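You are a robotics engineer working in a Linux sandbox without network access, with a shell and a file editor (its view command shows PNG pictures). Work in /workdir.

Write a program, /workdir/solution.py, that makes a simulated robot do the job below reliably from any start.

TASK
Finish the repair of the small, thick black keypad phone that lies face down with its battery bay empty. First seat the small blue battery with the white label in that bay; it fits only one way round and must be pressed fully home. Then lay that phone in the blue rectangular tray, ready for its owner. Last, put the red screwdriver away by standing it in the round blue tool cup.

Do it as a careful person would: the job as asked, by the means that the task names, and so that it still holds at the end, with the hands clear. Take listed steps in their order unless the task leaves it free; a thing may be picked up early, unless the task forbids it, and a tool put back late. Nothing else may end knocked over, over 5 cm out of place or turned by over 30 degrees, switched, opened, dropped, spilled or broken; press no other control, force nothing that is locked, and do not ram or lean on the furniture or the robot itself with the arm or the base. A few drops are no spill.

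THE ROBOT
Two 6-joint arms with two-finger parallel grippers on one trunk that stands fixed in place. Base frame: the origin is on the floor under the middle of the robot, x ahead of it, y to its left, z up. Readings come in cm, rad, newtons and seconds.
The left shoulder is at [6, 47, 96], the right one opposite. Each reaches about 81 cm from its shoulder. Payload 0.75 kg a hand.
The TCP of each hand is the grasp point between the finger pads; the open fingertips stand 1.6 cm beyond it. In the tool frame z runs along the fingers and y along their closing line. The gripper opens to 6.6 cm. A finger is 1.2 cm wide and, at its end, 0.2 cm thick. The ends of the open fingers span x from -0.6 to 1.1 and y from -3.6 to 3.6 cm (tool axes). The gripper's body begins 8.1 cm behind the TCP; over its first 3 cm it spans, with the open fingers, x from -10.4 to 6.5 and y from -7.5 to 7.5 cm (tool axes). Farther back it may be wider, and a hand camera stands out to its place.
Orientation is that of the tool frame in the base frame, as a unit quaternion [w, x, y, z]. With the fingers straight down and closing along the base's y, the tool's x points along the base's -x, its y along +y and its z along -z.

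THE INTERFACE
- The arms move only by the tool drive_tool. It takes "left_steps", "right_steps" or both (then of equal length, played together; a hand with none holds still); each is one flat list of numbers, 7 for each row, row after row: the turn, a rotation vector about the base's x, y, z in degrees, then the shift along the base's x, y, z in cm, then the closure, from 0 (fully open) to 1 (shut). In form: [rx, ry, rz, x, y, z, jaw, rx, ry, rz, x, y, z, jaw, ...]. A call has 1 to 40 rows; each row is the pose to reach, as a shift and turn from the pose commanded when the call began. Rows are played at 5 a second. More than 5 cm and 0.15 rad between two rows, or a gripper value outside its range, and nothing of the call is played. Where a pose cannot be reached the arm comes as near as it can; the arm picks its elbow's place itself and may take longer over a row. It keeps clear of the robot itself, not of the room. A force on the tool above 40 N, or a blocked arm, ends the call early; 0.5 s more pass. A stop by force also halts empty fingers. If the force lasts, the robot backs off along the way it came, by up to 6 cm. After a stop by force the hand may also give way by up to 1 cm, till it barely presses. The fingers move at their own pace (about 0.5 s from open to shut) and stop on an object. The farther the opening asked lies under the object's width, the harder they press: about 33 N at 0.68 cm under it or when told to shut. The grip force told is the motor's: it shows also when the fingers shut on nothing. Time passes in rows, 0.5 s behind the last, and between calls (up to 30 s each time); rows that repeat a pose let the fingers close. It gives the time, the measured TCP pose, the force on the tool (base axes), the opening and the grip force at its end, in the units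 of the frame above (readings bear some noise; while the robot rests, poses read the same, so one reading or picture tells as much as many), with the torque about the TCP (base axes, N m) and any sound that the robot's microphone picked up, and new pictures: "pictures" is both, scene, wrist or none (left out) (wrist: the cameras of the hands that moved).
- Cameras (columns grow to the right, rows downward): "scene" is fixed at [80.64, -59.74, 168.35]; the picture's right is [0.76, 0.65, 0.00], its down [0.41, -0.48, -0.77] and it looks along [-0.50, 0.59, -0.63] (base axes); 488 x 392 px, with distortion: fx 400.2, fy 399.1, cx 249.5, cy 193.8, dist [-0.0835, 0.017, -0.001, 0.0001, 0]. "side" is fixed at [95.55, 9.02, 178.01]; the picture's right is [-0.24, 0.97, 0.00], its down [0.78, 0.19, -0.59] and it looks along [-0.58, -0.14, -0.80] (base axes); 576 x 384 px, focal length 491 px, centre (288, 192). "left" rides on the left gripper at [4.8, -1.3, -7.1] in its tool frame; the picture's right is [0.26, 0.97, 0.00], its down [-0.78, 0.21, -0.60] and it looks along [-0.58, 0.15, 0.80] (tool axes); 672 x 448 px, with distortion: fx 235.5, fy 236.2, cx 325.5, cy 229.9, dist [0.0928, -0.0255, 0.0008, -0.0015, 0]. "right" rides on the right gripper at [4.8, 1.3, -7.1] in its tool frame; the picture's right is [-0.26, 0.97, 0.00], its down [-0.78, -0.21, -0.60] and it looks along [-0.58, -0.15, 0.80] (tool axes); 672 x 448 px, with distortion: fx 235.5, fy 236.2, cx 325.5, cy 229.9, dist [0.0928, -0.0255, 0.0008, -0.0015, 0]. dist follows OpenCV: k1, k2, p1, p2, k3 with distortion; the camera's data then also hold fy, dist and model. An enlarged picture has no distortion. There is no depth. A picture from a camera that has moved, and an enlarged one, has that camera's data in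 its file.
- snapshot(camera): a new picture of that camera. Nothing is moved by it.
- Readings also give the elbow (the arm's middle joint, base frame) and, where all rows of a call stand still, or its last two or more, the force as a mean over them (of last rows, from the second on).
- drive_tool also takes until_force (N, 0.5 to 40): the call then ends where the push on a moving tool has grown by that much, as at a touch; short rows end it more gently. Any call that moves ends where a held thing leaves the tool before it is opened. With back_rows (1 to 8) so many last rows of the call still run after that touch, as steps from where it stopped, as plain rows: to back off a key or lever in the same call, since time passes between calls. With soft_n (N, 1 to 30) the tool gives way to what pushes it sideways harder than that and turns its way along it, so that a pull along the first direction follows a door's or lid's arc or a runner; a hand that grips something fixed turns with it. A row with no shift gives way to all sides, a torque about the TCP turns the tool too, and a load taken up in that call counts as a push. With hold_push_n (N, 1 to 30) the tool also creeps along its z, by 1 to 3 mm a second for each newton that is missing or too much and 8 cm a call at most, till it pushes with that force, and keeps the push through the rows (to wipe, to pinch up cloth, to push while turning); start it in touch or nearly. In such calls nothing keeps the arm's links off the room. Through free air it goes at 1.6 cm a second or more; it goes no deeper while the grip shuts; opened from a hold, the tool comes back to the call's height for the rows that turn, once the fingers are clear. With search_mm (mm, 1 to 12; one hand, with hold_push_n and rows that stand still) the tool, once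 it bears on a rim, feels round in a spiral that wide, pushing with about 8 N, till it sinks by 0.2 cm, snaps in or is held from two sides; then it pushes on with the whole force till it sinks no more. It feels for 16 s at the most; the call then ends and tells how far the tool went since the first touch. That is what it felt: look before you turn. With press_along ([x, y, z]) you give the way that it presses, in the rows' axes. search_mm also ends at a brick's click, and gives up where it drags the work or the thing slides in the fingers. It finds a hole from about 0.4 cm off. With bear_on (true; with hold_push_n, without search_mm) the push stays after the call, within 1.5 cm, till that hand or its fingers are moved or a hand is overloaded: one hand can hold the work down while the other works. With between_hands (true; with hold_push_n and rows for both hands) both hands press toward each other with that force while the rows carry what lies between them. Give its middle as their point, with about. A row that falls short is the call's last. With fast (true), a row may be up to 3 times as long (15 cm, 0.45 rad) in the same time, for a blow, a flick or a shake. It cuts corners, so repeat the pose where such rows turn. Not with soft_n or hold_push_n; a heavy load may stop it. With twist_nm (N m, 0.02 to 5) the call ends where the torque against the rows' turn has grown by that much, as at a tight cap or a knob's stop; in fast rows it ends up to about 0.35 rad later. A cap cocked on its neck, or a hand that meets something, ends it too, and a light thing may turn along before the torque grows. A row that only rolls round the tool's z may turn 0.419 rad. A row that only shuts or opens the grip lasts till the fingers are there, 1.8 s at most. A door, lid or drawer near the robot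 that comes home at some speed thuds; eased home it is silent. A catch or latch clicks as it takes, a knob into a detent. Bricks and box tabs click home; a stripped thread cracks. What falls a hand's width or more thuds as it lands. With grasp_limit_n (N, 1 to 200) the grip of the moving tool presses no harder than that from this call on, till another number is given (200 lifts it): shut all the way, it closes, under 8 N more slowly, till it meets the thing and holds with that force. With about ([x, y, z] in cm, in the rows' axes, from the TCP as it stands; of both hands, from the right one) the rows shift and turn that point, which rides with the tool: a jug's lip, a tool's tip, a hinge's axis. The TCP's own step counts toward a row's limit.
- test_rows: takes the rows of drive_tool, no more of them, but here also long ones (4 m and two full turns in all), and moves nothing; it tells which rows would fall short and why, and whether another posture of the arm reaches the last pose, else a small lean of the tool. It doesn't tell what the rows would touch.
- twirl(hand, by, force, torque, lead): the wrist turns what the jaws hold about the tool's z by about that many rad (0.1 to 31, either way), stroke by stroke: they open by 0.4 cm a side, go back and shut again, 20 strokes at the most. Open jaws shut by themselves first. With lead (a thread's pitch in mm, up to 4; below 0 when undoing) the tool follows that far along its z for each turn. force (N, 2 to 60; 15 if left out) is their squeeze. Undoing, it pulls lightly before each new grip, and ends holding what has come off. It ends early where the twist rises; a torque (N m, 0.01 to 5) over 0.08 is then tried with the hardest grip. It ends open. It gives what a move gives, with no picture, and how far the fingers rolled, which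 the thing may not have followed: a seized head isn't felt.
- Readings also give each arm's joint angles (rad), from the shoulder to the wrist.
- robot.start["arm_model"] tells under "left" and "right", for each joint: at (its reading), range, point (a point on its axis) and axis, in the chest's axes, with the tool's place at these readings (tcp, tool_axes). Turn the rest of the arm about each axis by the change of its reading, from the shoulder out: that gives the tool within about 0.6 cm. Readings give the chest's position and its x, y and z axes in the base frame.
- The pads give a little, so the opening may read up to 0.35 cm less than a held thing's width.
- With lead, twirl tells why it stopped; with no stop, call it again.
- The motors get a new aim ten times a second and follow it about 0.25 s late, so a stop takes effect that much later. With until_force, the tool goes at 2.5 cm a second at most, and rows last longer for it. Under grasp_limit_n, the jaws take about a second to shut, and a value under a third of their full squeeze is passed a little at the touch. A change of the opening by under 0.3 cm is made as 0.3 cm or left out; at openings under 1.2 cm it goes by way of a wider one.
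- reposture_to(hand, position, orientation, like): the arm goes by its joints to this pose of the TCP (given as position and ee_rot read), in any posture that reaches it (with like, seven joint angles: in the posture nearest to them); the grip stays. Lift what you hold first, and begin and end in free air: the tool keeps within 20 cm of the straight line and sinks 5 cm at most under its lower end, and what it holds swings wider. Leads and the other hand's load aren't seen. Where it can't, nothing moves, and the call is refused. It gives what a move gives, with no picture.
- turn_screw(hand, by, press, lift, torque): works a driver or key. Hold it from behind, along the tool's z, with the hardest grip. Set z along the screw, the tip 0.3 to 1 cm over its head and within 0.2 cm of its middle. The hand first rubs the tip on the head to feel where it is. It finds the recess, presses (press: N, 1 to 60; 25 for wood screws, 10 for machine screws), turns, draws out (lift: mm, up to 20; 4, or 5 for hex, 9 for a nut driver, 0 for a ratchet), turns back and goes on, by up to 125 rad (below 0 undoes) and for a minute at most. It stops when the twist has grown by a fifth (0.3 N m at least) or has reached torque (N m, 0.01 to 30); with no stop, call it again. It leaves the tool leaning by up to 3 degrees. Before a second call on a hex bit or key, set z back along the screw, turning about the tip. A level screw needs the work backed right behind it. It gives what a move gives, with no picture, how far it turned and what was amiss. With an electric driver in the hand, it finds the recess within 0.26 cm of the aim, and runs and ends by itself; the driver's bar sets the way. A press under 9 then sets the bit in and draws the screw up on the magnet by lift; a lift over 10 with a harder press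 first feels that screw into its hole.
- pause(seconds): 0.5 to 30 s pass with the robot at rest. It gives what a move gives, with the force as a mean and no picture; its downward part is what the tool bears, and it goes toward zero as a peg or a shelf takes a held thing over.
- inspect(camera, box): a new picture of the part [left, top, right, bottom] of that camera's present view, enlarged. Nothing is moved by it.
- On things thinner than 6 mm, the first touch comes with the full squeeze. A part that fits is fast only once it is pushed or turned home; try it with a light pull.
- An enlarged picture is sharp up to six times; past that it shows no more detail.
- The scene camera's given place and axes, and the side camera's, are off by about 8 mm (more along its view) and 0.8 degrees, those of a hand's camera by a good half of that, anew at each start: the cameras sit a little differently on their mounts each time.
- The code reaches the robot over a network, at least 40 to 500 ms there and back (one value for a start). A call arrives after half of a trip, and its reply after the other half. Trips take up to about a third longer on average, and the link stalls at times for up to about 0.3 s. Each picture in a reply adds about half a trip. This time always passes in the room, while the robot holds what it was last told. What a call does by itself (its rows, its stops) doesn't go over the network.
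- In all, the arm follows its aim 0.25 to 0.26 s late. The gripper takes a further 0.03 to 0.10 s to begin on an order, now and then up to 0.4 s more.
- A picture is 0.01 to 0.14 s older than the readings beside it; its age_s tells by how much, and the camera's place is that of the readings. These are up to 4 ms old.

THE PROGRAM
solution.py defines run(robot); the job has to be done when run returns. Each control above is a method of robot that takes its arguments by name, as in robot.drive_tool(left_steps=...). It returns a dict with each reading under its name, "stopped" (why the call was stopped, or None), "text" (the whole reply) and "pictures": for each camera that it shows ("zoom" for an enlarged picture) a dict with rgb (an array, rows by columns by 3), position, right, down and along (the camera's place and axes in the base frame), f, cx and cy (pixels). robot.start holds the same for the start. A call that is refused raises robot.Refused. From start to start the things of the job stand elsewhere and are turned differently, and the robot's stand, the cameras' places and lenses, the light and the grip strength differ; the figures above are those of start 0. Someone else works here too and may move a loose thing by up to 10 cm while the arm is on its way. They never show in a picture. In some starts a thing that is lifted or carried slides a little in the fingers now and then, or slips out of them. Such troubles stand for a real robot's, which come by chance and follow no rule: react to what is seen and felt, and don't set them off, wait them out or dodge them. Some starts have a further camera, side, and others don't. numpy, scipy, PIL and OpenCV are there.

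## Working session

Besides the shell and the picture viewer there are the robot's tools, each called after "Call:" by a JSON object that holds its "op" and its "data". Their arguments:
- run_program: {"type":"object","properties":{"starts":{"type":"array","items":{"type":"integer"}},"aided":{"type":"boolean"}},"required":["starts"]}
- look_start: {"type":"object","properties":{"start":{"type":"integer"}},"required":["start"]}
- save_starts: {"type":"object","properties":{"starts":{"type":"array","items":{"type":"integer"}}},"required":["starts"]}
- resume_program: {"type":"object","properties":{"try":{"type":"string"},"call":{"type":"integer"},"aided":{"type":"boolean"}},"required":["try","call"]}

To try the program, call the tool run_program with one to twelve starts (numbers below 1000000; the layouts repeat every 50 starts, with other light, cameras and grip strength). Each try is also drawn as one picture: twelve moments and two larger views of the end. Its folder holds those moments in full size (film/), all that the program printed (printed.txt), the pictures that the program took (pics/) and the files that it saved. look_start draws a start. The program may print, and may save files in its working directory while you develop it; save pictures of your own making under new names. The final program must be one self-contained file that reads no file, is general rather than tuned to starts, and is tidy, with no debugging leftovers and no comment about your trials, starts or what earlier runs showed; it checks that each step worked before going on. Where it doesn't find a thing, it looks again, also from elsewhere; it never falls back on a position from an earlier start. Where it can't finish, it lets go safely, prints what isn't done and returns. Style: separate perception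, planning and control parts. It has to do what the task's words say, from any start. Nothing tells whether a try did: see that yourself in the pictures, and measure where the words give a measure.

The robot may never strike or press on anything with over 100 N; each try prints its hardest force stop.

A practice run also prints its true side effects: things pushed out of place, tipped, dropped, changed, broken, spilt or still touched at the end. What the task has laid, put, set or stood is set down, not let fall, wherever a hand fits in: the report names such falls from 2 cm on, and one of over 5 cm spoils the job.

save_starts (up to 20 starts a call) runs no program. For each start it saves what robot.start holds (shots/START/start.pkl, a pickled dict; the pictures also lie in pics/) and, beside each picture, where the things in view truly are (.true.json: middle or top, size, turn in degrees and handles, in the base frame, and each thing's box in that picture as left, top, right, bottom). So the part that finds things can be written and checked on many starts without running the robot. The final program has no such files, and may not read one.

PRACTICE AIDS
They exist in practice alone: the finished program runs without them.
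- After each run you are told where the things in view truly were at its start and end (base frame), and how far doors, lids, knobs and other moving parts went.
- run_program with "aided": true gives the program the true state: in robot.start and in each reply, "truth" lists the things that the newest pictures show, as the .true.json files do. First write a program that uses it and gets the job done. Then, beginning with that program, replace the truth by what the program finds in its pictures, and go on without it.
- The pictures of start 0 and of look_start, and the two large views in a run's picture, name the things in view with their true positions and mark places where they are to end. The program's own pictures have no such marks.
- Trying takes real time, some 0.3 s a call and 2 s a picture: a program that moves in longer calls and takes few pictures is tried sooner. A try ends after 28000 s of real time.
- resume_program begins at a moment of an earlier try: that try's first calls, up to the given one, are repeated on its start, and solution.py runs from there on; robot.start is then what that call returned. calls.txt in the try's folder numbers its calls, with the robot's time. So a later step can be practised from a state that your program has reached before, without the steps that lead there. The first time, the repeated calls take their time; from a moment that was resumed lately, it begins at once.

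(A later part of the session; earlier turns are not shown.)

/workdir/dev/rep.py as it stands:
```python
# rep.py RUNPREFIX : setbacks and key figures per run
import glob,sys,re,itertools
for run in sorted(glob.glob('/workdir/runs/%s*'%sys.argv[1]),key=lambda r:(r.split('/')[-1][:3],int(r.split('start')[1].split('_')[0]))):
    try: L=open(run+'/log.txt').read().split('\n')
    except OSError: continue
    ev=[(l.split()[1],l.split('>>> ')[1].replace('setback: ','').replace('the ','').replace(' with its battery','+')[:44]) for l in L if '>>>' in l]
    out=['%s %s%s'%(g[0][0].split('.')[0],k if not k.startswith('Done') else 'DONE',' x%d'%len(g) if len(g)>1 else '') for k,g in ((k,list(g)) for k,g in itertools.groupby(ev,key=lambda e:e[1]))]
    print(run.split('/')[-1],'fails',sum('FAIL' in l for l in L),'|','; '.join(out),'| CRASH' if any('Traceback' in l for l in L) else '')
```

Call:
{"op": "run_program", "data": {"starts": [512,513,514,515,516,517,518,519,520,521,522,523]}}

```text
start 512: the program ran to its end; ended at 418 s after 200 calls; force stops 0; side effects: none; picture: runs/051_start512/film.png
truly, at the start (base frame, cm): keypad phone middle [39.2, -17.9, 90.7], turned -9.0 degrees; blue parts tray middle [44.4, 23.2, 91.7], turned 74.0 degrees; red screwdriver middle [46.0, -0.7, 90.5], turned 98.0 degrees; blue tool cup middle [58.3, 5.2, 94.3], turned 142.0 degrees; blue battery middle [49.0, -23.0, 90.3], turned -90.0 degrees; swivel cap middle [51.7, 0.1, 90.6], turned to -0.0 degrees (shut 0.0, open 360.0)
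truly, at the end (base frame, cm): keypad phone middle [44.4, 23.2, 91.1], turned -106.0 degrees; blue parts tray middle [44.4, 23.2, 91.7], turned 74.0 degrees; red screwdriver middle [60.5, 4.7, 95.9], turned 73.0 degrees; blue tool cup middle [58.3, 5.2, 94.3], turned 142.0 degrees; blue battery middle [43.0, 23.7, 91.5], turned -106.0 degrees; silver middle frame middle [59.6, 26.2, 90.3], turned -2.0 degrees
truly, parts that move: swivel cap turns from 0 (shut) to 360 (open) degrees: -0 at the start, -0 to -0 on the way, 0 at the end; power button slides from 0 (shut) to 1 (open) mm: -0 at the start, -0 to -0 on the way, -0 at the end; swivel cap turns from 0 (shut) to 360 (open) degrees: -0 at the start, -0.8 to -0 on the way, -0.8 at the end; swivel cap turns from 0 (shut) to 360 (open) degrees: 0 at the start, 0 to 0 on the way, 0 at the end; left board screw turns from 0 (shut) to 1080 (open) degrees: 0 at the start, 0 to 0 on the way, 0 at the end; tweezers leg turns from 0 (shut) to 3 (open) degrees: 3 at the start, 3 to 3 on the way, 3 at the end; swivel cap turns from 0 (shut) to 360 (open) degrees: -0.9 at the start, -0.9 to -0.9 on the way, -0.9 at the end; swivel cap turns from 0 (shut) to 360 (open) degrees: -0.9 at the start, -0.9 to -0.9 on the way, -0.9 at the end
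Done: the battery is home, the phone lies in the tray and the screwdriver stands in the cup.

start 513: the program ran to its end; ended at 349 s after 182 calls; force stops 0; side effects: none; picture: runs/051_start513/film.png
truly, at the start (base frame, cm): keypad phone middle [45.4, -4.4, 90.7], turned 101.0 degrees; blue parts tray middle [43.5, 28.8, 91.7], turned 5.0 degrees; red screwdriver middle [45.6, 18.6, 90.5], turned 88.0 degrees; blue tool cup middle [64.3, 8.3, 94.3], turned -91.0 degrees; swivel cap middle [51.4, 18.4, 90.6], turned to -0.0 degrees (shut 0.0, open 360.0); silver middle frame middle [59.6, 31.2, 90.3], turned -2.0 degrees; blue battery middle [49.0, -18.0, 90.3], turned -90.0 degrees
truly, at the end (base frame, cm): keypad phone middle [43.5, 28.8, 91.1], turned 5.0 degrees; blue parts tray middle [43.5, 28.8, 91.7], turned 5.0 degrees; red screwdriver middle [64.2, 8.4, 94.9], turned -115.0 degrees; blue tool cup middle [64.3, 8.3, 94.3], turned -91.0 degrees; blue battery middle [43.7, 27.3, 91.5], turned 5.0 degrees; silver middle frame middle [59.6, 31.2, 90.3], turned -2.0 degrees
truly, parts that move: swivel cap turns from 0 (shut) to 360 (open) degrees: -0 at the start, -0 to -0 on the way, -0 at the end; swivel cap turns from 0 (shut) to 360 (open) degrees: -0 at the start, -0 to -0 on the way, -0 at the end; swivel cap turns from 0 (shut) to 360 (open) degrees: 0 at the start, 0 to 0 on the way, 0 at the end; tweezers leg turns from 0 (shut) to 3 (open) degrees: 3 at the start, 3 to 3 on the way, 3 at the end; power button slides from 0 (shut) to 1 (open) mm: -0 at the start, -0 to -0 on the way, -0 at the end; left board screw turns from 0 (shut) to 1080 (open) degrees: 0 at the start, 0 to 0 on the way, 0 at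 the end; right board screw turns from 0 (shut) to 1080 (open) degrees: 0 at the start, 0 to 0 on the way, 0 at the end; SIM tray slides from 0 (shut) to 22 (open) mm: 0 at the start, 0 to 0 on the way, 0 at the end
Done: the battery is home, the phone lies in the tray and the screwdriver stands in the cup.

start 514: the program ran to its end; ended at 582 s after 342 calls; force stops 0; side effects: none; picture: runs/051_start514/film.png
truly, at the start (base frame, cm): keypad phone middle [40.8, -5.5, 90.7], turned 101.0 degrees; blue parts tray middle [32.9, 17.1, 91.7], turned 52.0 degrees; red screwdriver middle [44.2, 3.3, 90.5], turned -93.0 degrees; blue tool cup middle [61.1, 7.5, 94.3], turned -90.0 degrees; swivel cap middle [38.4, 3.5, 90.6], turned to -0.0 degrees (shut 0.0, open 360.0); blue battery middle [44.0, -18.0, 90.3], turned -90.0 degrees; phone battery middle [59.2, -7.1, 90.7], turned -36.0 degrees; opened phone middle [59.9, -6.1, 90.8], turned -36.0 degrees; red work mat top [61.3, -17.3, 90.3], turned -90.0 degrees; silver middle frame middle [54.6, 31.2, 90.3], turned -2.0 degrees
truly, at the end (base frame, cm): keypad phone middle [32.8, 17.0, 91.1], turned -127.0 degrees; blue parts tray middle [32.8, 17.0, 91.7], turned 52.0 degrees; red screwdriver middle [62.2, 5.2, 95.9], turned 35.0 degrees; blue tool cup middle [61.1, 7.5, 94.3], turned -90.0 degrees; blue battery middle [31.6, 18.0, 91.5], turned -130.0 degrees; silver middle frame middle [54.6, 31.2, 90.3], turned -2.0 degrees; old screen middle [61.1, -36.5, 90.1], turned -91.0 degrees; white glue tube middle [62.0, -36.2, 91.4], turned -78.0 degrees; plum 6.5 inch screen guard middle [60.0, -26.4, 90.0], turned -77.0 degrees
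truly, parts that move: swivel cap turns from 0 (shut) to 360 (open) degrees: -0 at the start, -0 to -0 on the way, -0 at the end; swivel cap turns from 0 (shut) to 360 (open) degrees: -0 at the start, -0 to -0 on the way, -0 at the end; swivel cap turns from 0 (shut) to 360 (open) degrees: 0 at the start, 0 to 0 on the way, 0 at the end; tweezers leg turns from 0 (shut) to 3 (open) degrees: 3 at the start, 3 to 3 on the way, 3 at the end; power button slides from 0 (shut) to 1 (open) mm: -0 at the start, -0 to -0 on the way, -0 at the end; left board screw turns from 0 (shut) to 1080 (open) degrees: 0 at the start, 0 to 0 on the way, 0 at the end; right board screw turns from 0 (shut) to 1080 (open) degrees: 0 at the start, 0 to 0 on the way, 0 at the end; SIM tray slides from 0 (shut) to 22 (open) mm: 0 at the start, 0 to 0 on the way, 0 at the end
Done: the battery is home, the phone lies in the tray and the screwdriver stands in the cup.

start 515: the program ran to its end; ended at 284 s after 168 calls; force stops 0; side effects: none; picture: runs/051_start515/film.png
truly, at the start (base frame, cm): keypad phone middle [30.8, -2.7, 90.7], turned -160.0 degrees; blue parts tray middle [39.9, 25.7, 91.7], turned -51.0 degrees; red screwdriver middle [44.5, 7.0, 90.5], turned 113.0 degrees; blue tool cup middle [61.1, 7.5, 94.3], turned -90.0 degrees; swivel cap middle [49.8, 9.3, 90.6], turned to -0.0 degrees (shut 0.0, open 360.0); blue battery middle [44.0, -18.0, 90.3], turned -90.0 degrees; old screen middle [61.1, -36.5, 90.1], turned -91.0 degrees; white glue tube middle [62.0, -36.1, 91.4], turned -78.0 degrees; torch box lid middle [67.6, -46.6, 95.3], turned to -0.0 degrees (shut 0.0, open 105.0); silver middle frame middle [54.6, 31.2, 90.3],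 turned -2.0 degrees; head torch middle [67.5, -46.8, 92.3], turned -84.0 degrees; plum 6.5 inch screen guard middle [60.0, -26.4, 90.0], turned -77.0 degrees; clear torch box middle [67.6, -46.7, 92.3], turned -84.0 degrees
truly, at the end (base frame, cm): keypad phone middle [39.9, 25.8, 91.1], turned -51.0 degrees; blue parts tray middle [39.9, 25.7, 91.7], turned -51.0 degrees; red screwdriver middle [63.2, 7.1, 95.8], turned 76.0 degrees; blue tool cup middle [61.1, 7.5, 94.3], turned -90.0 degrees; blue battery middle [38.7, 24.8, 91.5], turned -51.0 degrees; silver middle frame middle [54.6, 31.2, 90.3], turned -2.0 degrees; old screen middle [61.1, -36.5, 90.1], turned -91.0 degrees; white glue tube middle [62.0, -36.1, 91.4], turned -78.0 degrees; plum 6.5 inch screen guard middle [60.0, -26.4, 90.0], turned -77.0 degrees
truly, parts that move: swivel cap turns from 0 (shut) to 360 (open) degrees: -0 at the start, -0 to -0 on the way, -0 at the end; torch box lid turns from 0 (shut) to 105 (open) degrees: -0 at the start, -0 to -0 on the way, -0 at the end; left board screw turns from 0 (shut) to 1080 (open) degrees: 0 at the start, 0 to 0 on the way, 0 at the end; right board screw turns from 0 (shut) to 1080 (open) degrees: 0 at the start, 0 to 0 on the way, 0 at the end; swivel cap turns from 0 (shut) to 360 (open) degrees: -0 at the start, -1.1 to -0 on the way, -1.1 at the end; tweezers leg turns from 0 (shut) to 3 (open) degrees: 3 at the start, 3 to 3 on the way, 3 at the end; swivel cap turns from 0 (shut) to 360 (open) degrees: 0 at the start, 0 to 0 on the way, 0 at the end; power button slides from 0 (shut) to 1 (open) mm: -0 at the start, -0 to -0 on the way, -0 at the end
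Done: the battery is home, the phone lies in the tray and the screwdriver stands in the cup.

start 516: the program ran to its end; ended at 271 s after 162 calls; force stops 0; side effects: none; picture: runs/051_start516/film.png
truly, at the start (base frame, cm): keypad phone middle [31.8, -6.1, 90.7], turned -39.0 degrees; blue parts tray middle [38.2, 16.6, 91.7], turned -165.0 degrees; red screwdriver middle [39.7, 5.1, 90.5], turned -96.0 degrees; blue tool cup middle [53.6, 10.0, 94.3], turned 93.0 degrees; swivel cap middle [33.9, 5.7, 90.6], turned to -0.0 degrees (shut 0.0, open 360.0); blue battery middle [44.0, -18.0, 90.3], turned -90.0 degrees; phone battery middle [59.2, -7.1, 90.7], turned -36.0 degrees; opened phone middle [59.9, -6.1, 90.8], turned -36.0 degrees; red work mat top [61.3, -17.3, 90.3], turned -90.0 degrees; silver middle frame middle [54.6, 31.2, 90.3], turned -2.0 degrees
truly, at the end (base frame, cm): keypad phone middle [38.2, 16.7, 91.1], turned 15.0 degrees; blue parts tray middle [38.2, 16.6, 91.7], turned -165.0 degrees; red screwdriver middle [54.0, 7.9, 95.8], turned 21.0 degrees; blue tool cup middle [53.6, 10.0, 94.3], turned 93.0 degrees; blue battery middle [38.6, 15.2, 91.5], turned 15.0 degrees; silver middle frame middle [54.6, 31.2, 90.3], turned -2.0 degrees; old screen middle [61.1, -36.5, 90.1], turned -91.0 degrees; white glue tube middle [62.0, -36.2, 91.4], turned -78.0 degrees; plum 6.5 inch screen guard middle [60.0, -26.4, 90.0], turned -77.0 degrees
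truly, parts that move: swivel cap turns from 0 (shut) to 360 (open) degrees: -0 at the start, -0 to -0 on the way, -0 at the end; power button slides from 0 (shut) to 1 (open) mm: -0 at the start, -0 to -0 on the way, -0 at the end; swivel cap turns from 0 (shut) to 360 (open) degrees: -0 at the start, -0 to -0 on the way, -0 at the end; swivel cap turns from 0 (shut) to 360 (open) degrees: 0 at the start, 0 to 0 on the way, 0 at the end; tweezers leg turns from 0 (shut) to 3 (open) degrees: 3 at the start, 3 to 3 on the way, 3 at the end; swivel cap turns from 0 (shut) to 360 (open) degrees: -1.2 at the start, -1.2 to -1.2 on the way, -1.2 at the end; swivel cap turns from 0 (shut) to 360 (open) degrees: -1.2 at the start, -1.2 to -1.2 on the way, -1.2 at the end; swivel cap turns from 0 (shut) to 360 (open) degrees: -1.2 at the start, -1.2 to -1.2 on the way, -1.2 at the end
Done: the battery is home, the phone lies in the tray and the screwdriver stands in the cup.

start 517: the program ran to its end; ended at 333 s after 176 calls; force stops 2, the hardest at 40 N; side effects: none; picture: runs/051_start517/film.png
truly, at the start (base frame, cm): keypad phone middle [42.9, -2.1, 90.7], turned 54.0 degrees; blue parts tray middle [34.8, 25.0, 91.7], turned -151.0 degrees; red screwdriver middle [38.9, 7.1, 90.5], turned 73.0 degrees; blue tool cup middle [61.1, 7.5, 94.3], turned -90.0 degrees; swivel cap middle [44.4, 5.4, 90.6], turned to -0.0 degrees (shut 0.0, open 360.0); blue battery middle [44.0, -18.0, 90.3], turned -90.0 degrees; old screen middle [61.1, -36.5, 90.1], turned -91.0 degrees; white glue tube middle [62.0, -36.1, 91.4], turned -78.0 degrees; torch box lid middle [67.6, -46.6, 95.3], turned to -0.0 degrees (shut 0.0, open 105.0);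 silver middle frame middle [54.6, 31.2, 90.3], turned -2.0 degrees; head torch middle [67.5, -46.8, 92.3], turned -84.0 degrees; plum 6.5 inch screen guard middle [60.0, -26.4, 90.0], turned -77.0 degrees; clear torch box middle [67.6, -46.7, 92.3], turned -84.0 degrees
truly, at the end (base frame, cm): keypad phone middle [34.7, 24.9, 91.1], turned 28.0 degrees; blue parts tray middle [34.8, 25.0, 91.7], turned -151.0 degrees; red screwdriver middle [61.2, 7.4, 94.9], turned 144.0 degrees; blue tool cup middle [61.1, 7.5, 94.3], turned -90.0 degrees; power button middle [35.6, 28.8, 91.1], slid to -0.0 (shut 0.0, open 0.1); blue battery middle [35.5, 23.6, 91.5], turned 28.0 degrees; silver middle frame middle [54.6, 31.2, 90.3], turned -2.0 degrees; old screen middle [61.1, -36.5, 90.1], turned -91.0 degrees; white glue tube middle [62.0, -36.1, 91.4], turned -78.0 degrees; plum 6.5 inch screen guard middle [60.0, -26.4, 90.0], turned -77.0 degrees
truly, parts that move: swivel cap turns from 0 (shut) to 360 (open) degrees: -0 at the start, -0 to -0 on the way, -0 at the end; torch box lid turns from 0 (shut) to 105 (open) degrees: -0 at the start, -0 to -0 on the way, -0 at the end; swivel cap turns from 0 (shut) to 360 (open) degrees: -0 at the start, -0 to -0 on the way, -0 at the end; swivel cap turns from 0 (shut) to 360 (open) degrees: 0 at the start, 0 to 0 on the way, 0 at the end; tweezers leg turns from 0 (shut) to 3 (open) degrees: 3 at the start, 3 to 3 on the way, 3 at the end; power button slides from 0 (shut) to 1 (open) mm: -0 at the start, -0 to -0 on the way, -0 at the end; right board screw turns from 0 (shut) to 1080 (open) degrees: 0 at the start, 0 to 0 on the way, 0 at the end; left board screw turns from 0 (shut) to 1080 (open) degrees: 0 at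 the start, 0 to 0 on the way, 0 at the end
Done: the battery is home, the phone lies in the tray and the screwdriver stands in the cup.

start 518: the program ran to its end; ended at 350 s after 181 calls; force stops 0; side effects: none; picture: runs/051_start518/film.png
truly, at the start (base frame, cm): keypad phone middle [40.9, -4.7, 90.7], turned -114.0 degrees; blue parts tray middle [31.5, 22.2, 91.7], turned 28.0 degrees; red screwdriver middle [47.8, 15.7, 90.5], turned -72.0 degrees; blue tool cup middle [61.1, 7.5, 94.3], turned -90.0 degrees; swivel cap middle [42.3, 13.9, 90.6], turned to -0.0 degrees (shut 0.0, open 360.0); silver middle frame middle [54.6, 31.2, 90.3], turned -2.0 degrees; power button middle [42.6, -8.3, 90.7], slid to -0.0 (shut 0.0, open 0.1); blue battery middle [44.0, -18.0, 90.3], turned -90.0 degrees; old screen middle [61.1, -36.5, 90.1], turned -91.0 degrees; white glue tube middle [62.0, -36.1, 91.4], turned -78.0 degrees; torch box lid middle [67.6, -46.6, 95.3], turned to -0.0 degrees (shut 0.0, open 105.0); head torch middle [67.5, -46.8, 92.3], turned -84.0 degrees; plum 6.5 inch screen guard middle [60.0, -26.4, 90.0], turned -77.0 degrees; red peel tab middle [65.7, 27.2, 90.9], turned -161.0 degrees; clear torch box middle [67.6, -46.7, 92.3], turned -84.0 degrees
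truly, at the end (base frame, cm): keypad phone middle [31.7, 22.3, 91.1], turned -152.0 degrees; blue parts tray middle [31.6, 22.2, 91.7], turned 29.0 degrees; red screwdriver middle [62.1, 5.5, 95.8], turned 29.0 degrees; blue tool cup middle [61.1, 7.5, 94.3], turned -90.0 degrees; blue battery middle [30.9, 23.7, 91.5], turned -152.0 degrees; silver middle frame middle [54.6, 31.2, 90.3], turned -2.0 degrees; old screen middle [61.1, -36.5, 90.1], turned -91.0 degrees; white glue tube middle [62.0, -36.1, 91.4], turned -78.0 degrees; plum 6.5 inch screen guard middle [60.0, -26.4, 90.0], turned -77.0 degrees
truly, parts that move: swivel cap turns from 0 (shut) to 360 (open) degrees: -0 at the start, -0 to -0 on the way, -0 at the end; power button slides from 0 (shut) to 1 (open) mm: -0 at the start, -0 to -0 on the way, -0 at the end; torch box lid turns from 0 (shut) to 105 (open) degrees: -0 at the start, -0 to -0 on the way, -0 at the end; swivel cap turns from 0 (shut) to 360 (open) degrees: -0 at the start, -0 to -0 on the way, -0 at the end; swivel cap turns from 0 (shut) to 360 (open) degrees: 0 at the start, 0 to 0 on the way, 0 at the end; tweezers leg turns from 0 (shut) to 3 (open) degrees: 3 at the start, 3 to 3 on the way, 3 at the end; left board screw turns from 0 (shut) to 1080 (open) degrees: 0 at the start, 0 to 0 on the way, 0 at the end; right board screw turns from 0 (shut) to 1080 (open) degrees: 0 at the start, 0 to 0 on the way, 0 at the end
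Done: the battery is home, the phone lies in the tray and the screwdriver stands in the cup.

start 519: the program ran to its end; ended at 340 s after 184 calls; force stops 0; side effects: none; picture: runs/051_start519/film.png
truly, at the start (base frame, cm): keypad phone middle [33.8, -7.5, 90.7], turned 30.0 degrees; blue parts tray middle [32.0, 17.6, 91.7], turned 177.0 degrees; red screwdriver middle [42.6, 19.6, 90.5], turned -16.0 degrees; blue tool cup middle [61.1, 7.5, 94.3], turned -90.0 degrees; swivel cap middle [41.0, 14.1, 90.6], turned to -0.0 degrees (shut 0.0, open 360.0); blue battery middle [44.0, -18.0, 90.3], turned -90.0 degrees; phone battery middle [59.2, -7.1, 90.7], turned -36.0 degrees; opened phone middle [59.9, -6.1, 90.8], turned -36.0 degrees; silver middle frame middle [54.6, 31.2, 90.3], turned -2.0 degrees; red work mat top [61.3, -17.3, 90.3], turned -90.0 degrees
truly, at the end (base frame, cm): keypad phone middle [32.0, 17.4, 91.1], turned -3.0 degrees; blue parts tray middle [32.0, 17.6, 91.7], turned 177.0 degrees; red screwdriver middle [62.1, 5.4, 95.9], turned 25.0 degrees; blue tool cup middle [61.1, 7.5, 94.3], turned -90.0 degrees; blue battery middle [31.9, 15.8, 91.5], turned -3.0 degrees; silver middle frame middle [54.6, 31.2, 90.3], turned -2.0 degrees; old screen middle [61.1, -36.5, 90.1], turned -91.0 degrees; white glue tube middle [62.0, -36.2, 91.4], turned -78.0 degrees; plum 6.5 inch screen guard middle [60.0, -26.4, 90.0], turned -77.0 degrees
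truly, parts that move: swivel cap turns from 0 (shut) to 360 (open) degrees: -0 at the start, -0 to -0 on the way, -0 at the end; power button slides from 0 (shut) to 1 (open) mm: -0 at the start, -0 to -0 on the way, -0 at the end; swivel cap turns from 0 (shut) to 360 (open) degrees: -0 at the start, -0 to -0 on the way, -0 at the end; swivel cap turns from 0 (shut) to 360 (open) degrees: 0 at the start, 0 to 0 on the way, 0 at the end; tweezers leg turns from 0 (shut) to 3 (open) degrees: 3 at the start, 3 to 3 on the way, 3 at the end; left board screw turns from 0 (shut) to 1080 (open) degrees: 0 at the start, 0 to 0 on the way, 0 at the end; right board screw turns from 0 (shut) to 1080 (open) degrees: 0 at the start, 0 to 0 on the way, 0 at the end; swivel cap turns from 0 (shut) to 360 (open) degrees: -0.1 at the start, -0.1 to -0.1 on the way, -0.1 at the end
Done: the battery is home, the phone lies in the tray and the screwdriver stands in the cup.

start 520: the program ran to its end; ended at 275 s after 150 calls; force stops 0; side effects: none; picture: runs/051_start520/film.png
truly, at the start (base frame, cm): keypad phone middle [33.1, -6.3, 90.7], turned 42.0 degrees; blue parts tray middle [38.2, 31.6, 91.7], turned 148.0 degrees; red screwdriver middle [32.5, 5.8, 90.5], turned 118.0 degrees; blue tool cup middle [54.0, 8.2, 94.3], turned 0.0 degrees; swivel cap middle [37.6, 8.5, 90.6], turned to -0.0 degrees (shut 0.0, open 360.0); blue battery middle [44.0, -18.0, 90.3], turned -90.0 degrees; phone battery middle [59.2, -7.1, 90.7], turned -36.0 degrees; opened phone middle [59.9, -6.1, 90.8], turned -36.0 degrees; red work mat top [61.3, -17.3, 90.3], turned -90.0 degrees; silver middle frame middle [54.6, 31.2, 90.3], turned -2.0 degrees
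truly, at the end (base frame, cm): keypad phone middle [38.1, 31.6, 91.1], turned 148.0 degrees; blue parts tray middle [38.2, 31.6, 91.7], turned 148.0 degrees; red screwdriver middle [56.2, 8.3, 95.8], turned 61.0 degrees; blue tool cup middle [54.0, 8.2, 94.3], turned 0.0 degrees; blue battery middle [38.9, 32.9, 91.5], turned 148.0 degrees; silver middle frame middle [54.6, 31.2, 90.3], turned -2.0 degrees; old screen middle [61.1, -36.5, 90.1], turned -91.0 degrees; white glue tube middle [62.0, -36.2, 91.4], turned -78.0 degrees; plum 6.5 inch screen guard middle [60.0, -26.4, 90.0], turned -77.0 degrees
truly, parts that move: swivel cap turns from 0 (shut) to 360 (open) degrees: -0 at the start, -0 to -0 on the way, -0 at the end; swivel cap turns from 0 (shut) to 360 (open) degrees: -0 at the start, -0 to -0 on the way, -0 at the end; swivel cap turns from 0 (shut) to 360 (open) degrees: 0 at the start, 0 to 0 on the way, 0 at the end; tweezers leg turns from 0 (shut) to 3 (open) degrees: 3 at the start, 3 to 3 on the way, 3 at the end; power button slides from 0 (shut) to 1 (open) mm: -0 at the start, -0 to -0 on the way, -0 at the end; swivel cap turns from 0 (shut) to 360 (open) degrees: -0.4 at the start, -0.4 to -0.4 on the way, -0.4 at the end; swivel cap turns from 0 (shut) to 360 (open) degrees: -0.4 at the start, -0.4 to -0.4 on the way, -0.4 at the end; swivel cap turns from 0 (shut) to 360 (open) degrees: -0.4 at the start, -0.4 to -0.4 on the way, -0.4 at the end
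Done: the battery is home, the phone lies in the tray and the screwdriver stands in the cup.

start 521: the program ran to its end; ended at 308 s after 190 calls; force stops 0; side effects: none; picture: runs/051_start521/film.png
truly, at the start (base frame, cm): keypad phone middle [36.2, -11.6, 90.7], turned -145.0 degrees; blue parts tray middle [38.3, 18.7, 91.7], turned -80.0 degrees; red screwdriver middle [43.1, 6.3, 90.5], turned 128.0 degrees; blue tool cup middle [66.1, 7.5, 94.3], turned -90.0 degrees; swivel cap middle [47.6, 9.8, 90.6], turned to -0.0 degrees (shut 0.0, open 360.0); blue battery middle [49.0, -18.0, 90.3], turned -90.0 degrees
truly, at the end (base frame, cm): keypad phone middle [38.4, 18.7, 91.1], turned 101.0 degrees; blue parts tray middle [38.3, 18.7, 91.7], turned -80.0 degrees; red screwdriver middle [63.7, 7.3, 95.9], turned 90.0 degrees; blue tool cup middle [66.1, 7.5, 94.3], turned -90.0 degrees; blue battery middle [39.9, 19.0, 91.5], turned 101.0 degrees; silver middle frame middle [59.6, 31.2, 90.3], turned -2.0 degrees
truly, parts that move: swivel cap turns from 0 (shut) to 360 (open) degrees: -0 at the start, -0 to -0 on the way, -0 at the end; swivel cap turns from 0 (shut) to 360 (open) degrees: -0 at the start, -0 to -0 on the way, -0 at the end; swivel cap turns from 0 (shut) to 360 (open) degrees: 0 at the start, 0 to 0 on the way, 0 at the end; power button slides from 0 (shut) to 1 (open) mm: -0 at the start, -0 to -0 on the way, -0 at the end; left board screw turns from 0 (shut) to 1080 (open) degrees: 0 at the start, 0 to 0 on the way, 0 at the end; right board screw turns from 0 (shut) to 1080 (open) degrees: 0 at the start, 0 to 0 on the way, 0 at the end; tweezers leg turns from 0 (shut) to 3 (open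) degrees: 3 at the start, 3 to 3 on the way, 3 at the end; swivel cap turns from 0 (shut) to 360 (open) degrees: 0.7 at the start, 0.7 to 0.7 on the way, 0.7 at the end
Done: the battery is home, the phone lies in the tray and the screwdriver stands in the cup.

start 522: the program ran to its end; ended at 404 s after 220 calls; force stops 0; side effects: none; picture: runs/051_start522/film.png
truly, at the start (base frame, cm): keypad phone middle [45.1, -8.4, 90.7], turned 158.0 degrees; blue parts tray middle [37.1, 17.4, 91.7], turned -43.0 degrees; red screwdriver middle [46.2, 3.6, 90.5], turned 62.0 degrees; blue tool cup middle [64.2, 3.6, 94.3], turned 2.0 degrees; swivel cap middle [51.3, 0.9, 90.6], turned to -0.0 degrees (shut 0.0, open 360.0); blue battery middle [49.0, -23.0, 90.3], turned -90.0 degrees
truly, at the end (base frame, cm): keypad phone middle [37.0, 17.4, 91.1], turned 137.0 degrees; blue parts tray middle [37.1, 17.4, 91.7], turned -43.0 degrees; red screwdriver middle [62.1, 2.4, 95.9], turned 119.0 degrees; blue tool cup middle [64.2, 3.6, 94.3], turned 2.0 degrees; blue battery middle [38.1, 18.6, 91.5], turned 137.0 degrees; silver middle frame middle [59.6, 26.2, 90.3], turned -2.0 degrees
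truly, parts that move: swivel cap turns from 0 (shut) to 360 (open) degrees: -0 at the start, -0 to -0 on the way, -0 at the end; swivel cap turns from 0 (shut) to 360 (open) degrees: -0 at the start, -0 to -0 on the way, -0 at the end; swivel cap turns from 0 (shut) to 360 (open) degrees: 0 at the start, 0 to 0 on the way, 0 at the end; tweezers leg turns from 0 (shut) to 3 (open) degrees: 3 at the start, 3 to 3 on the way, 3 at the end; left board screw turns from 0 (shut) to 1080 (open) degrees: 0 at the start, 0 to 0 on the way, 0 at the end; swivel cap turns from 0 (shut) to 360 (open) degrees: -0 at the start, -0 to -0 on the way, -0 at the end; power button slides from 0 (shut) to 1 (open) mm: -0 at the start, -0 to -0 on the way, -0 at the end; swivel cap turns from 0 (shut) to 360 (open) degrees: -0.9 at the start, -0.9 to -0.9 on the way, -0.9 at the end
Done: the battery is home, the phone lies in the tray and the screwdriver stands in the cup.

start 523: the program ran to its end; ended at 281 s after 171 calls; force stops 1, the hardest at 40 N; side effects: none; picture: runs/051_start523/film.png
truly, at the start (base frame, cm): keypad phone middle [37.1, 2.4, 90.7], turned 6.0 degrees; blue parts tray middle [33.0, 30.8, 91.7], turned -115.0 degrees; red screwdriver middle [50.1, 11.6, 90.5], turned -74.0 degrees; blue tool cup middle [53.9, 20.6, 94.3], turned -84.0 degrees; swivel cap middle [44.6, 10.0, 90.6], turned to -0.0 degrees (shut 0.0, open 360.0); silver middle frame middle [54.6, 36.2, 90.3], turned -2.0 degrees; torch box lid middle [67.6, -41.6, 95.3], turned to -0.0 degrees (shut 0.0, open 105.0); old screen middle [61.1, -31.5, 90.1], turned -91.0 degrees; white glue tube middle [62.0, -31.1, 91.4], turned -78.0 degrees; head torch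 middle [67.5, -41.8, 92.3], turned -84.0 degrees; blue battery middle [44.0, -13.0, 90.3], turned -90.0 degrees
truly, at the end (base frame, cm): keypad phone middle [33.2, 30.1, 91.1], turned -113.0 degrees; blue parts tray middle [33.0, 30.6, 91.7], turned -115.0 degrees; red screwdriver middle [54.2, 20.9, 94.9], turned -90.0 degrees; blue tool cup middle [53.9, 20.6, 94.3], turned -84.0 degrees; blue battery middle [31.7, 30.7, 91.5], turned -114.0 degrees; swivel cap middle [51.4, 23.2, 99.4], turned to -1.2 degrees (shut 0.0, open 360.0); silver middle frame middle [54.6, 36.2, 90.3], turned -2.0 degrees; old screen middle [61.1, -31.5, 90.1], turned -91.0 degrees; white glue tube middle [62.0, -31.1, 91.4], turned -78.0 degrees
truly, parts that move: swivel cap turns from 0 (shut) to 360 (open) degrees: -0 at the start, -1.2 to -0 on the way, -1.2 at the end; torch box lid turns from 0 (shut) to 105 (open) degrees: -0 at the start, -0 to -0 on the way, -0 at the end; power button slides from 0 (shut) to 1 (open) mm: -0 at the start, -0 to -0 on the way, -0 at the end; left board screw turns from 0 (shut) to 1080 (open) degrees: 0 at the start, 0 to 0 on the way, 0 at the end; swivel cap turns from 0 (shut) to 360 (open) degrees: -0 at the start, -1.2 to -0 on the way, -1.2 at the end; swivel cap turns from 0 (shut) to 360 (open) degrees: 0 at the start, 0 to 0 on the way, 0 at the end; tweezers leg turns from 0 (shut) to 3 (open) degrees: 3 at the start, 3 to 3 on the way, 3 at the end; swivel cap turns from 0 (shut) to 360 (open) degrees: -1.2 at the start, -1.2 to -1.2 on the way, -1.2 at the end
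Done: the battery is home, the phone lies in the tray and the screwdriver stands in the cup.
```

```bash
cd /workdir/dev; python rep.py 051
```

```text
051_start512 fails 0 | 0 NO SIDE; 415 DONE 
051_start513 fails 3 | 0 NO SIDE; 33 phone has moved; 347 DONE 
051_start514 fails 4 | 0 NO SIDE; 106 battery slipped out of fingers; 152 grip missed battery x2; 240 battery slipped out of fingers; 393 phone+ slipped out of fingers; 580 DONE 
051_start515 fails 1 | 283 DONE 
051_start516 fails 3 | 270 DONE 
051_start517 fails 2 | 0 NO SIDE; 35 phone has moved; 97 right arm was stopped: stopped in row 5 (rig; 99 right arm was stopped: stopped in row 4 (rig; 331 DONE 
051_start518 fails 1 | 348 DONE 
051_start519 fails 1 | 37 phone has moved; 339 DONE 
051_start520 fails 1 | 274 DONE 
051_start521 fails 5 | 0 NO SIDE; 307 DONE 
051_start522 fails 2 | 43 phone has moved; 238 screwdriver has moved; 403 DONE 
051_start523 fails 2 | 61 right arm was stopped: stopped in row 5 (rig; 280 DONE 
```

```bash
cd /workdir; ls; ls runs | tail -30; grep -B14 -A5 STOPPED runs/051_start517/log.txt | cut -c1-260
```

```text
__pycache__
dev
pics
runs
shots
solution.py
src
start0
044_start423
044_start444
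046_start444
047_start444
048_start423
049_start444
050_start500
050_start501
050_start502
050_start503
050_start504
050_start505
050_start506
050_start507
050_start508
050_start509
050_start510
050_start511
051_start512
051_start513
051_start514
051_start515
051_start516
051_start517
051_start518
051_start519
051_start520
051_start521
051_start522
051_start523
 37   76.4   settle [-0.   -0.01  0.03] 0.3 h 0.12
 38   76.4 v017_Batter doubt 0.3 sup 1.00 seen 1.00 delta [0.03 0.01 0.02 0.06 0.   0.1 ] 
 38   76.4   lean right [ 2.7   2.14 -4.85] dz -0.08
 38   76.4   settle [-0.02  0.02  0.01] 0.3 h 0.10
 39   78.2   GRIP 3.78
 40   80.2     slide [ 0.03 -0.05 -0.63] 0.7
 41   80.2 v018_held sup 1.00 seen 0.85 delta [-0.24 -0.09  0.04 -0.36  0.13  0.01]
 41   80.2   viewpoint ['phone'] [1.68 1.68 2.2 ]
 43   93.6   travel right [39.05 -1.61 94.7 ] err [0.12 0.01 1.15] 2.4 q [0.88 1.08 0.32 0.19 1.76 1.71]
 44   93.6 v019_Phone doubt 2.20059202243283 sup 0.96 seen 0.55 delta [ 0.15 -0.88 -0.62 -0.71 -0.74  0.83] 
 44   93.6   lean right [ 2.73  3.16 -4.87] dz 0.49
 44   93.6 PLAN battery right cost 0.3 y -0.0 tilt -12 roll -0 cam +1 goal tilt 12
 45   93.6 v020_held sup 1.00 seen 0.76 delta [ 0.1   0.26 -0.04  0.11  0.01 -0.01]
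 45   93.6   viewpoint ['phone'] [1.33 1.33 1.5 ]
 46   97.9 STOPPED stopped in row 5 (right hand): the force on the tool passed its limit at 40 N (the readings are from after the stop); the commanded pose is now the measured one
 46   97.9 >>> setback: the right arm was stopped: stopped in row 5 (right hand): the force on the tool passed its limit at 40 N (the readings are from after the stop); the commanded pose is now the measured one
 46   97.9   viewpoint ['phone'] [1.68 1.68 2.2 ]
 47   99.6 STOPPED stopped in row 4 (right hand): the force on the tool passed its limit at 40 N (the readings are from after the stop); the commanded pose is now the measured one
 47   99.6 >>> setback: the right arm was stopped: stopped in row 4 (right hand): the force on the tool passed its limit at 40 N (the readings are from after the stop); the commanded pose is now the measured one
 47   99.6   viewpoint ['phone'] [1.68 1.68 2.2 ]
 48  102.5   travel right [39.72 -2.42 94.74] err [-0.1   0.11 -1.13] 1.0 q [0.88 1.01 0.55 0.14 1.59 1.66]
 49  102.5 v021_Phone doubt 2.0 sup 0.96 seen 0.72 delta [-0.07 -0.1   0.04 -0.51  0.56  0.76] 
 49  102.5   lean right [ 3.49  3.11 -4.85] dz 0.46
```

```bash
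cd /workdir; grep -B14 -A5 STOPPED runs/051_start523/log.txt | cut -c1-260; wc -l src/*.py
```

```text
 28   40.5 v011_Batter doubt 0.3 sup 1.00 seen 1.00 delta [-0.03  0.03  0.   -0.02 -0.03 -0.05] 
 28   40.5   lean right [ 0.97 -1.15 -4.34] dz 0.07
 28   40.5   settle [-0.02  0.02  0.02] 0.1 h 0.11
 29   41.9   GRIP 3.77
 30   43.8     slide [ 0.01 -0.05 -0.74] 0.7
 31   45.1     slide [ 0.1  -0.02  0.05] 0.3
 32   45.1 v012_held sup 1.00 seen 0.68 delta [ 0.03  0.02  0.08 -0.07 -0.02  0.24]
 32   45.1   viewpoint ['phone'] [3.35 1.68 2.2 ]
 34   58.6   travel right [40.53  1.56 94.7 ] err [0.28 0.1  0.56] 2.4 q [0.86 1.07 0.39 0.28 1.53 2.28]
 35   58.6 v013_Phone doubt 2.136713345082373 sup 0.96 seen 0.58 delta [ 0.22 -0.03  0.14  1.27 -0.3   0.73] 
 35   58.6   lean right [-0.33 -1.03 -5.06] dz -0.06
 35   58.6 PLAN battery right cost 0.2 y -0.0 tilt -18 roll -0 cam +1 goal tilt 18
 36   58.6 v014_held sup 1.00 seen 0.78 delta [-0.14  0.04 -0.15 -0.06  0.04 -0.11]
 36   58.6   viewpoint ['phone'] [1.33 1.33 1.5 ]
 37   61.8 STOPPED stopped in row 5 (right hand): the force on the tool passed its limit at 40 N (the readings are from after the stop); the commanded pose is now the measured one
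 37   61.8 >>> setback: the right arm was stopped: stopped in row 5 (right hand): the force on the tool passed its limit at 40 N (the readings are from after the stop); the commanded pose is now the measured one
 37   61.8   viewpoint ['phone'] [3.35 1.68 2.2 ]
 38   64.6   travel right [40.89  1.45 94.85] err [-0.09 -0.02 -1.36] 1.4 q [0.86 1.03 0.52 0.26 1.43 2.24]
 39   64.6 v015_Phone doubt 2.0 sup 0.90 seen 0.69 delta [-0.02 -0.   -0.02 -0.33 -0.63 -0.05] 
 39   64.6   lean right [-0.09 -0.35 -5.01] dz -0.09
   101 src/p1_geometry.py
   709 src/p2_perception.py
   535 src/p3_planning.py
   399 src/p4_control.py
   517 src/p5_job.py
  2261 total
```

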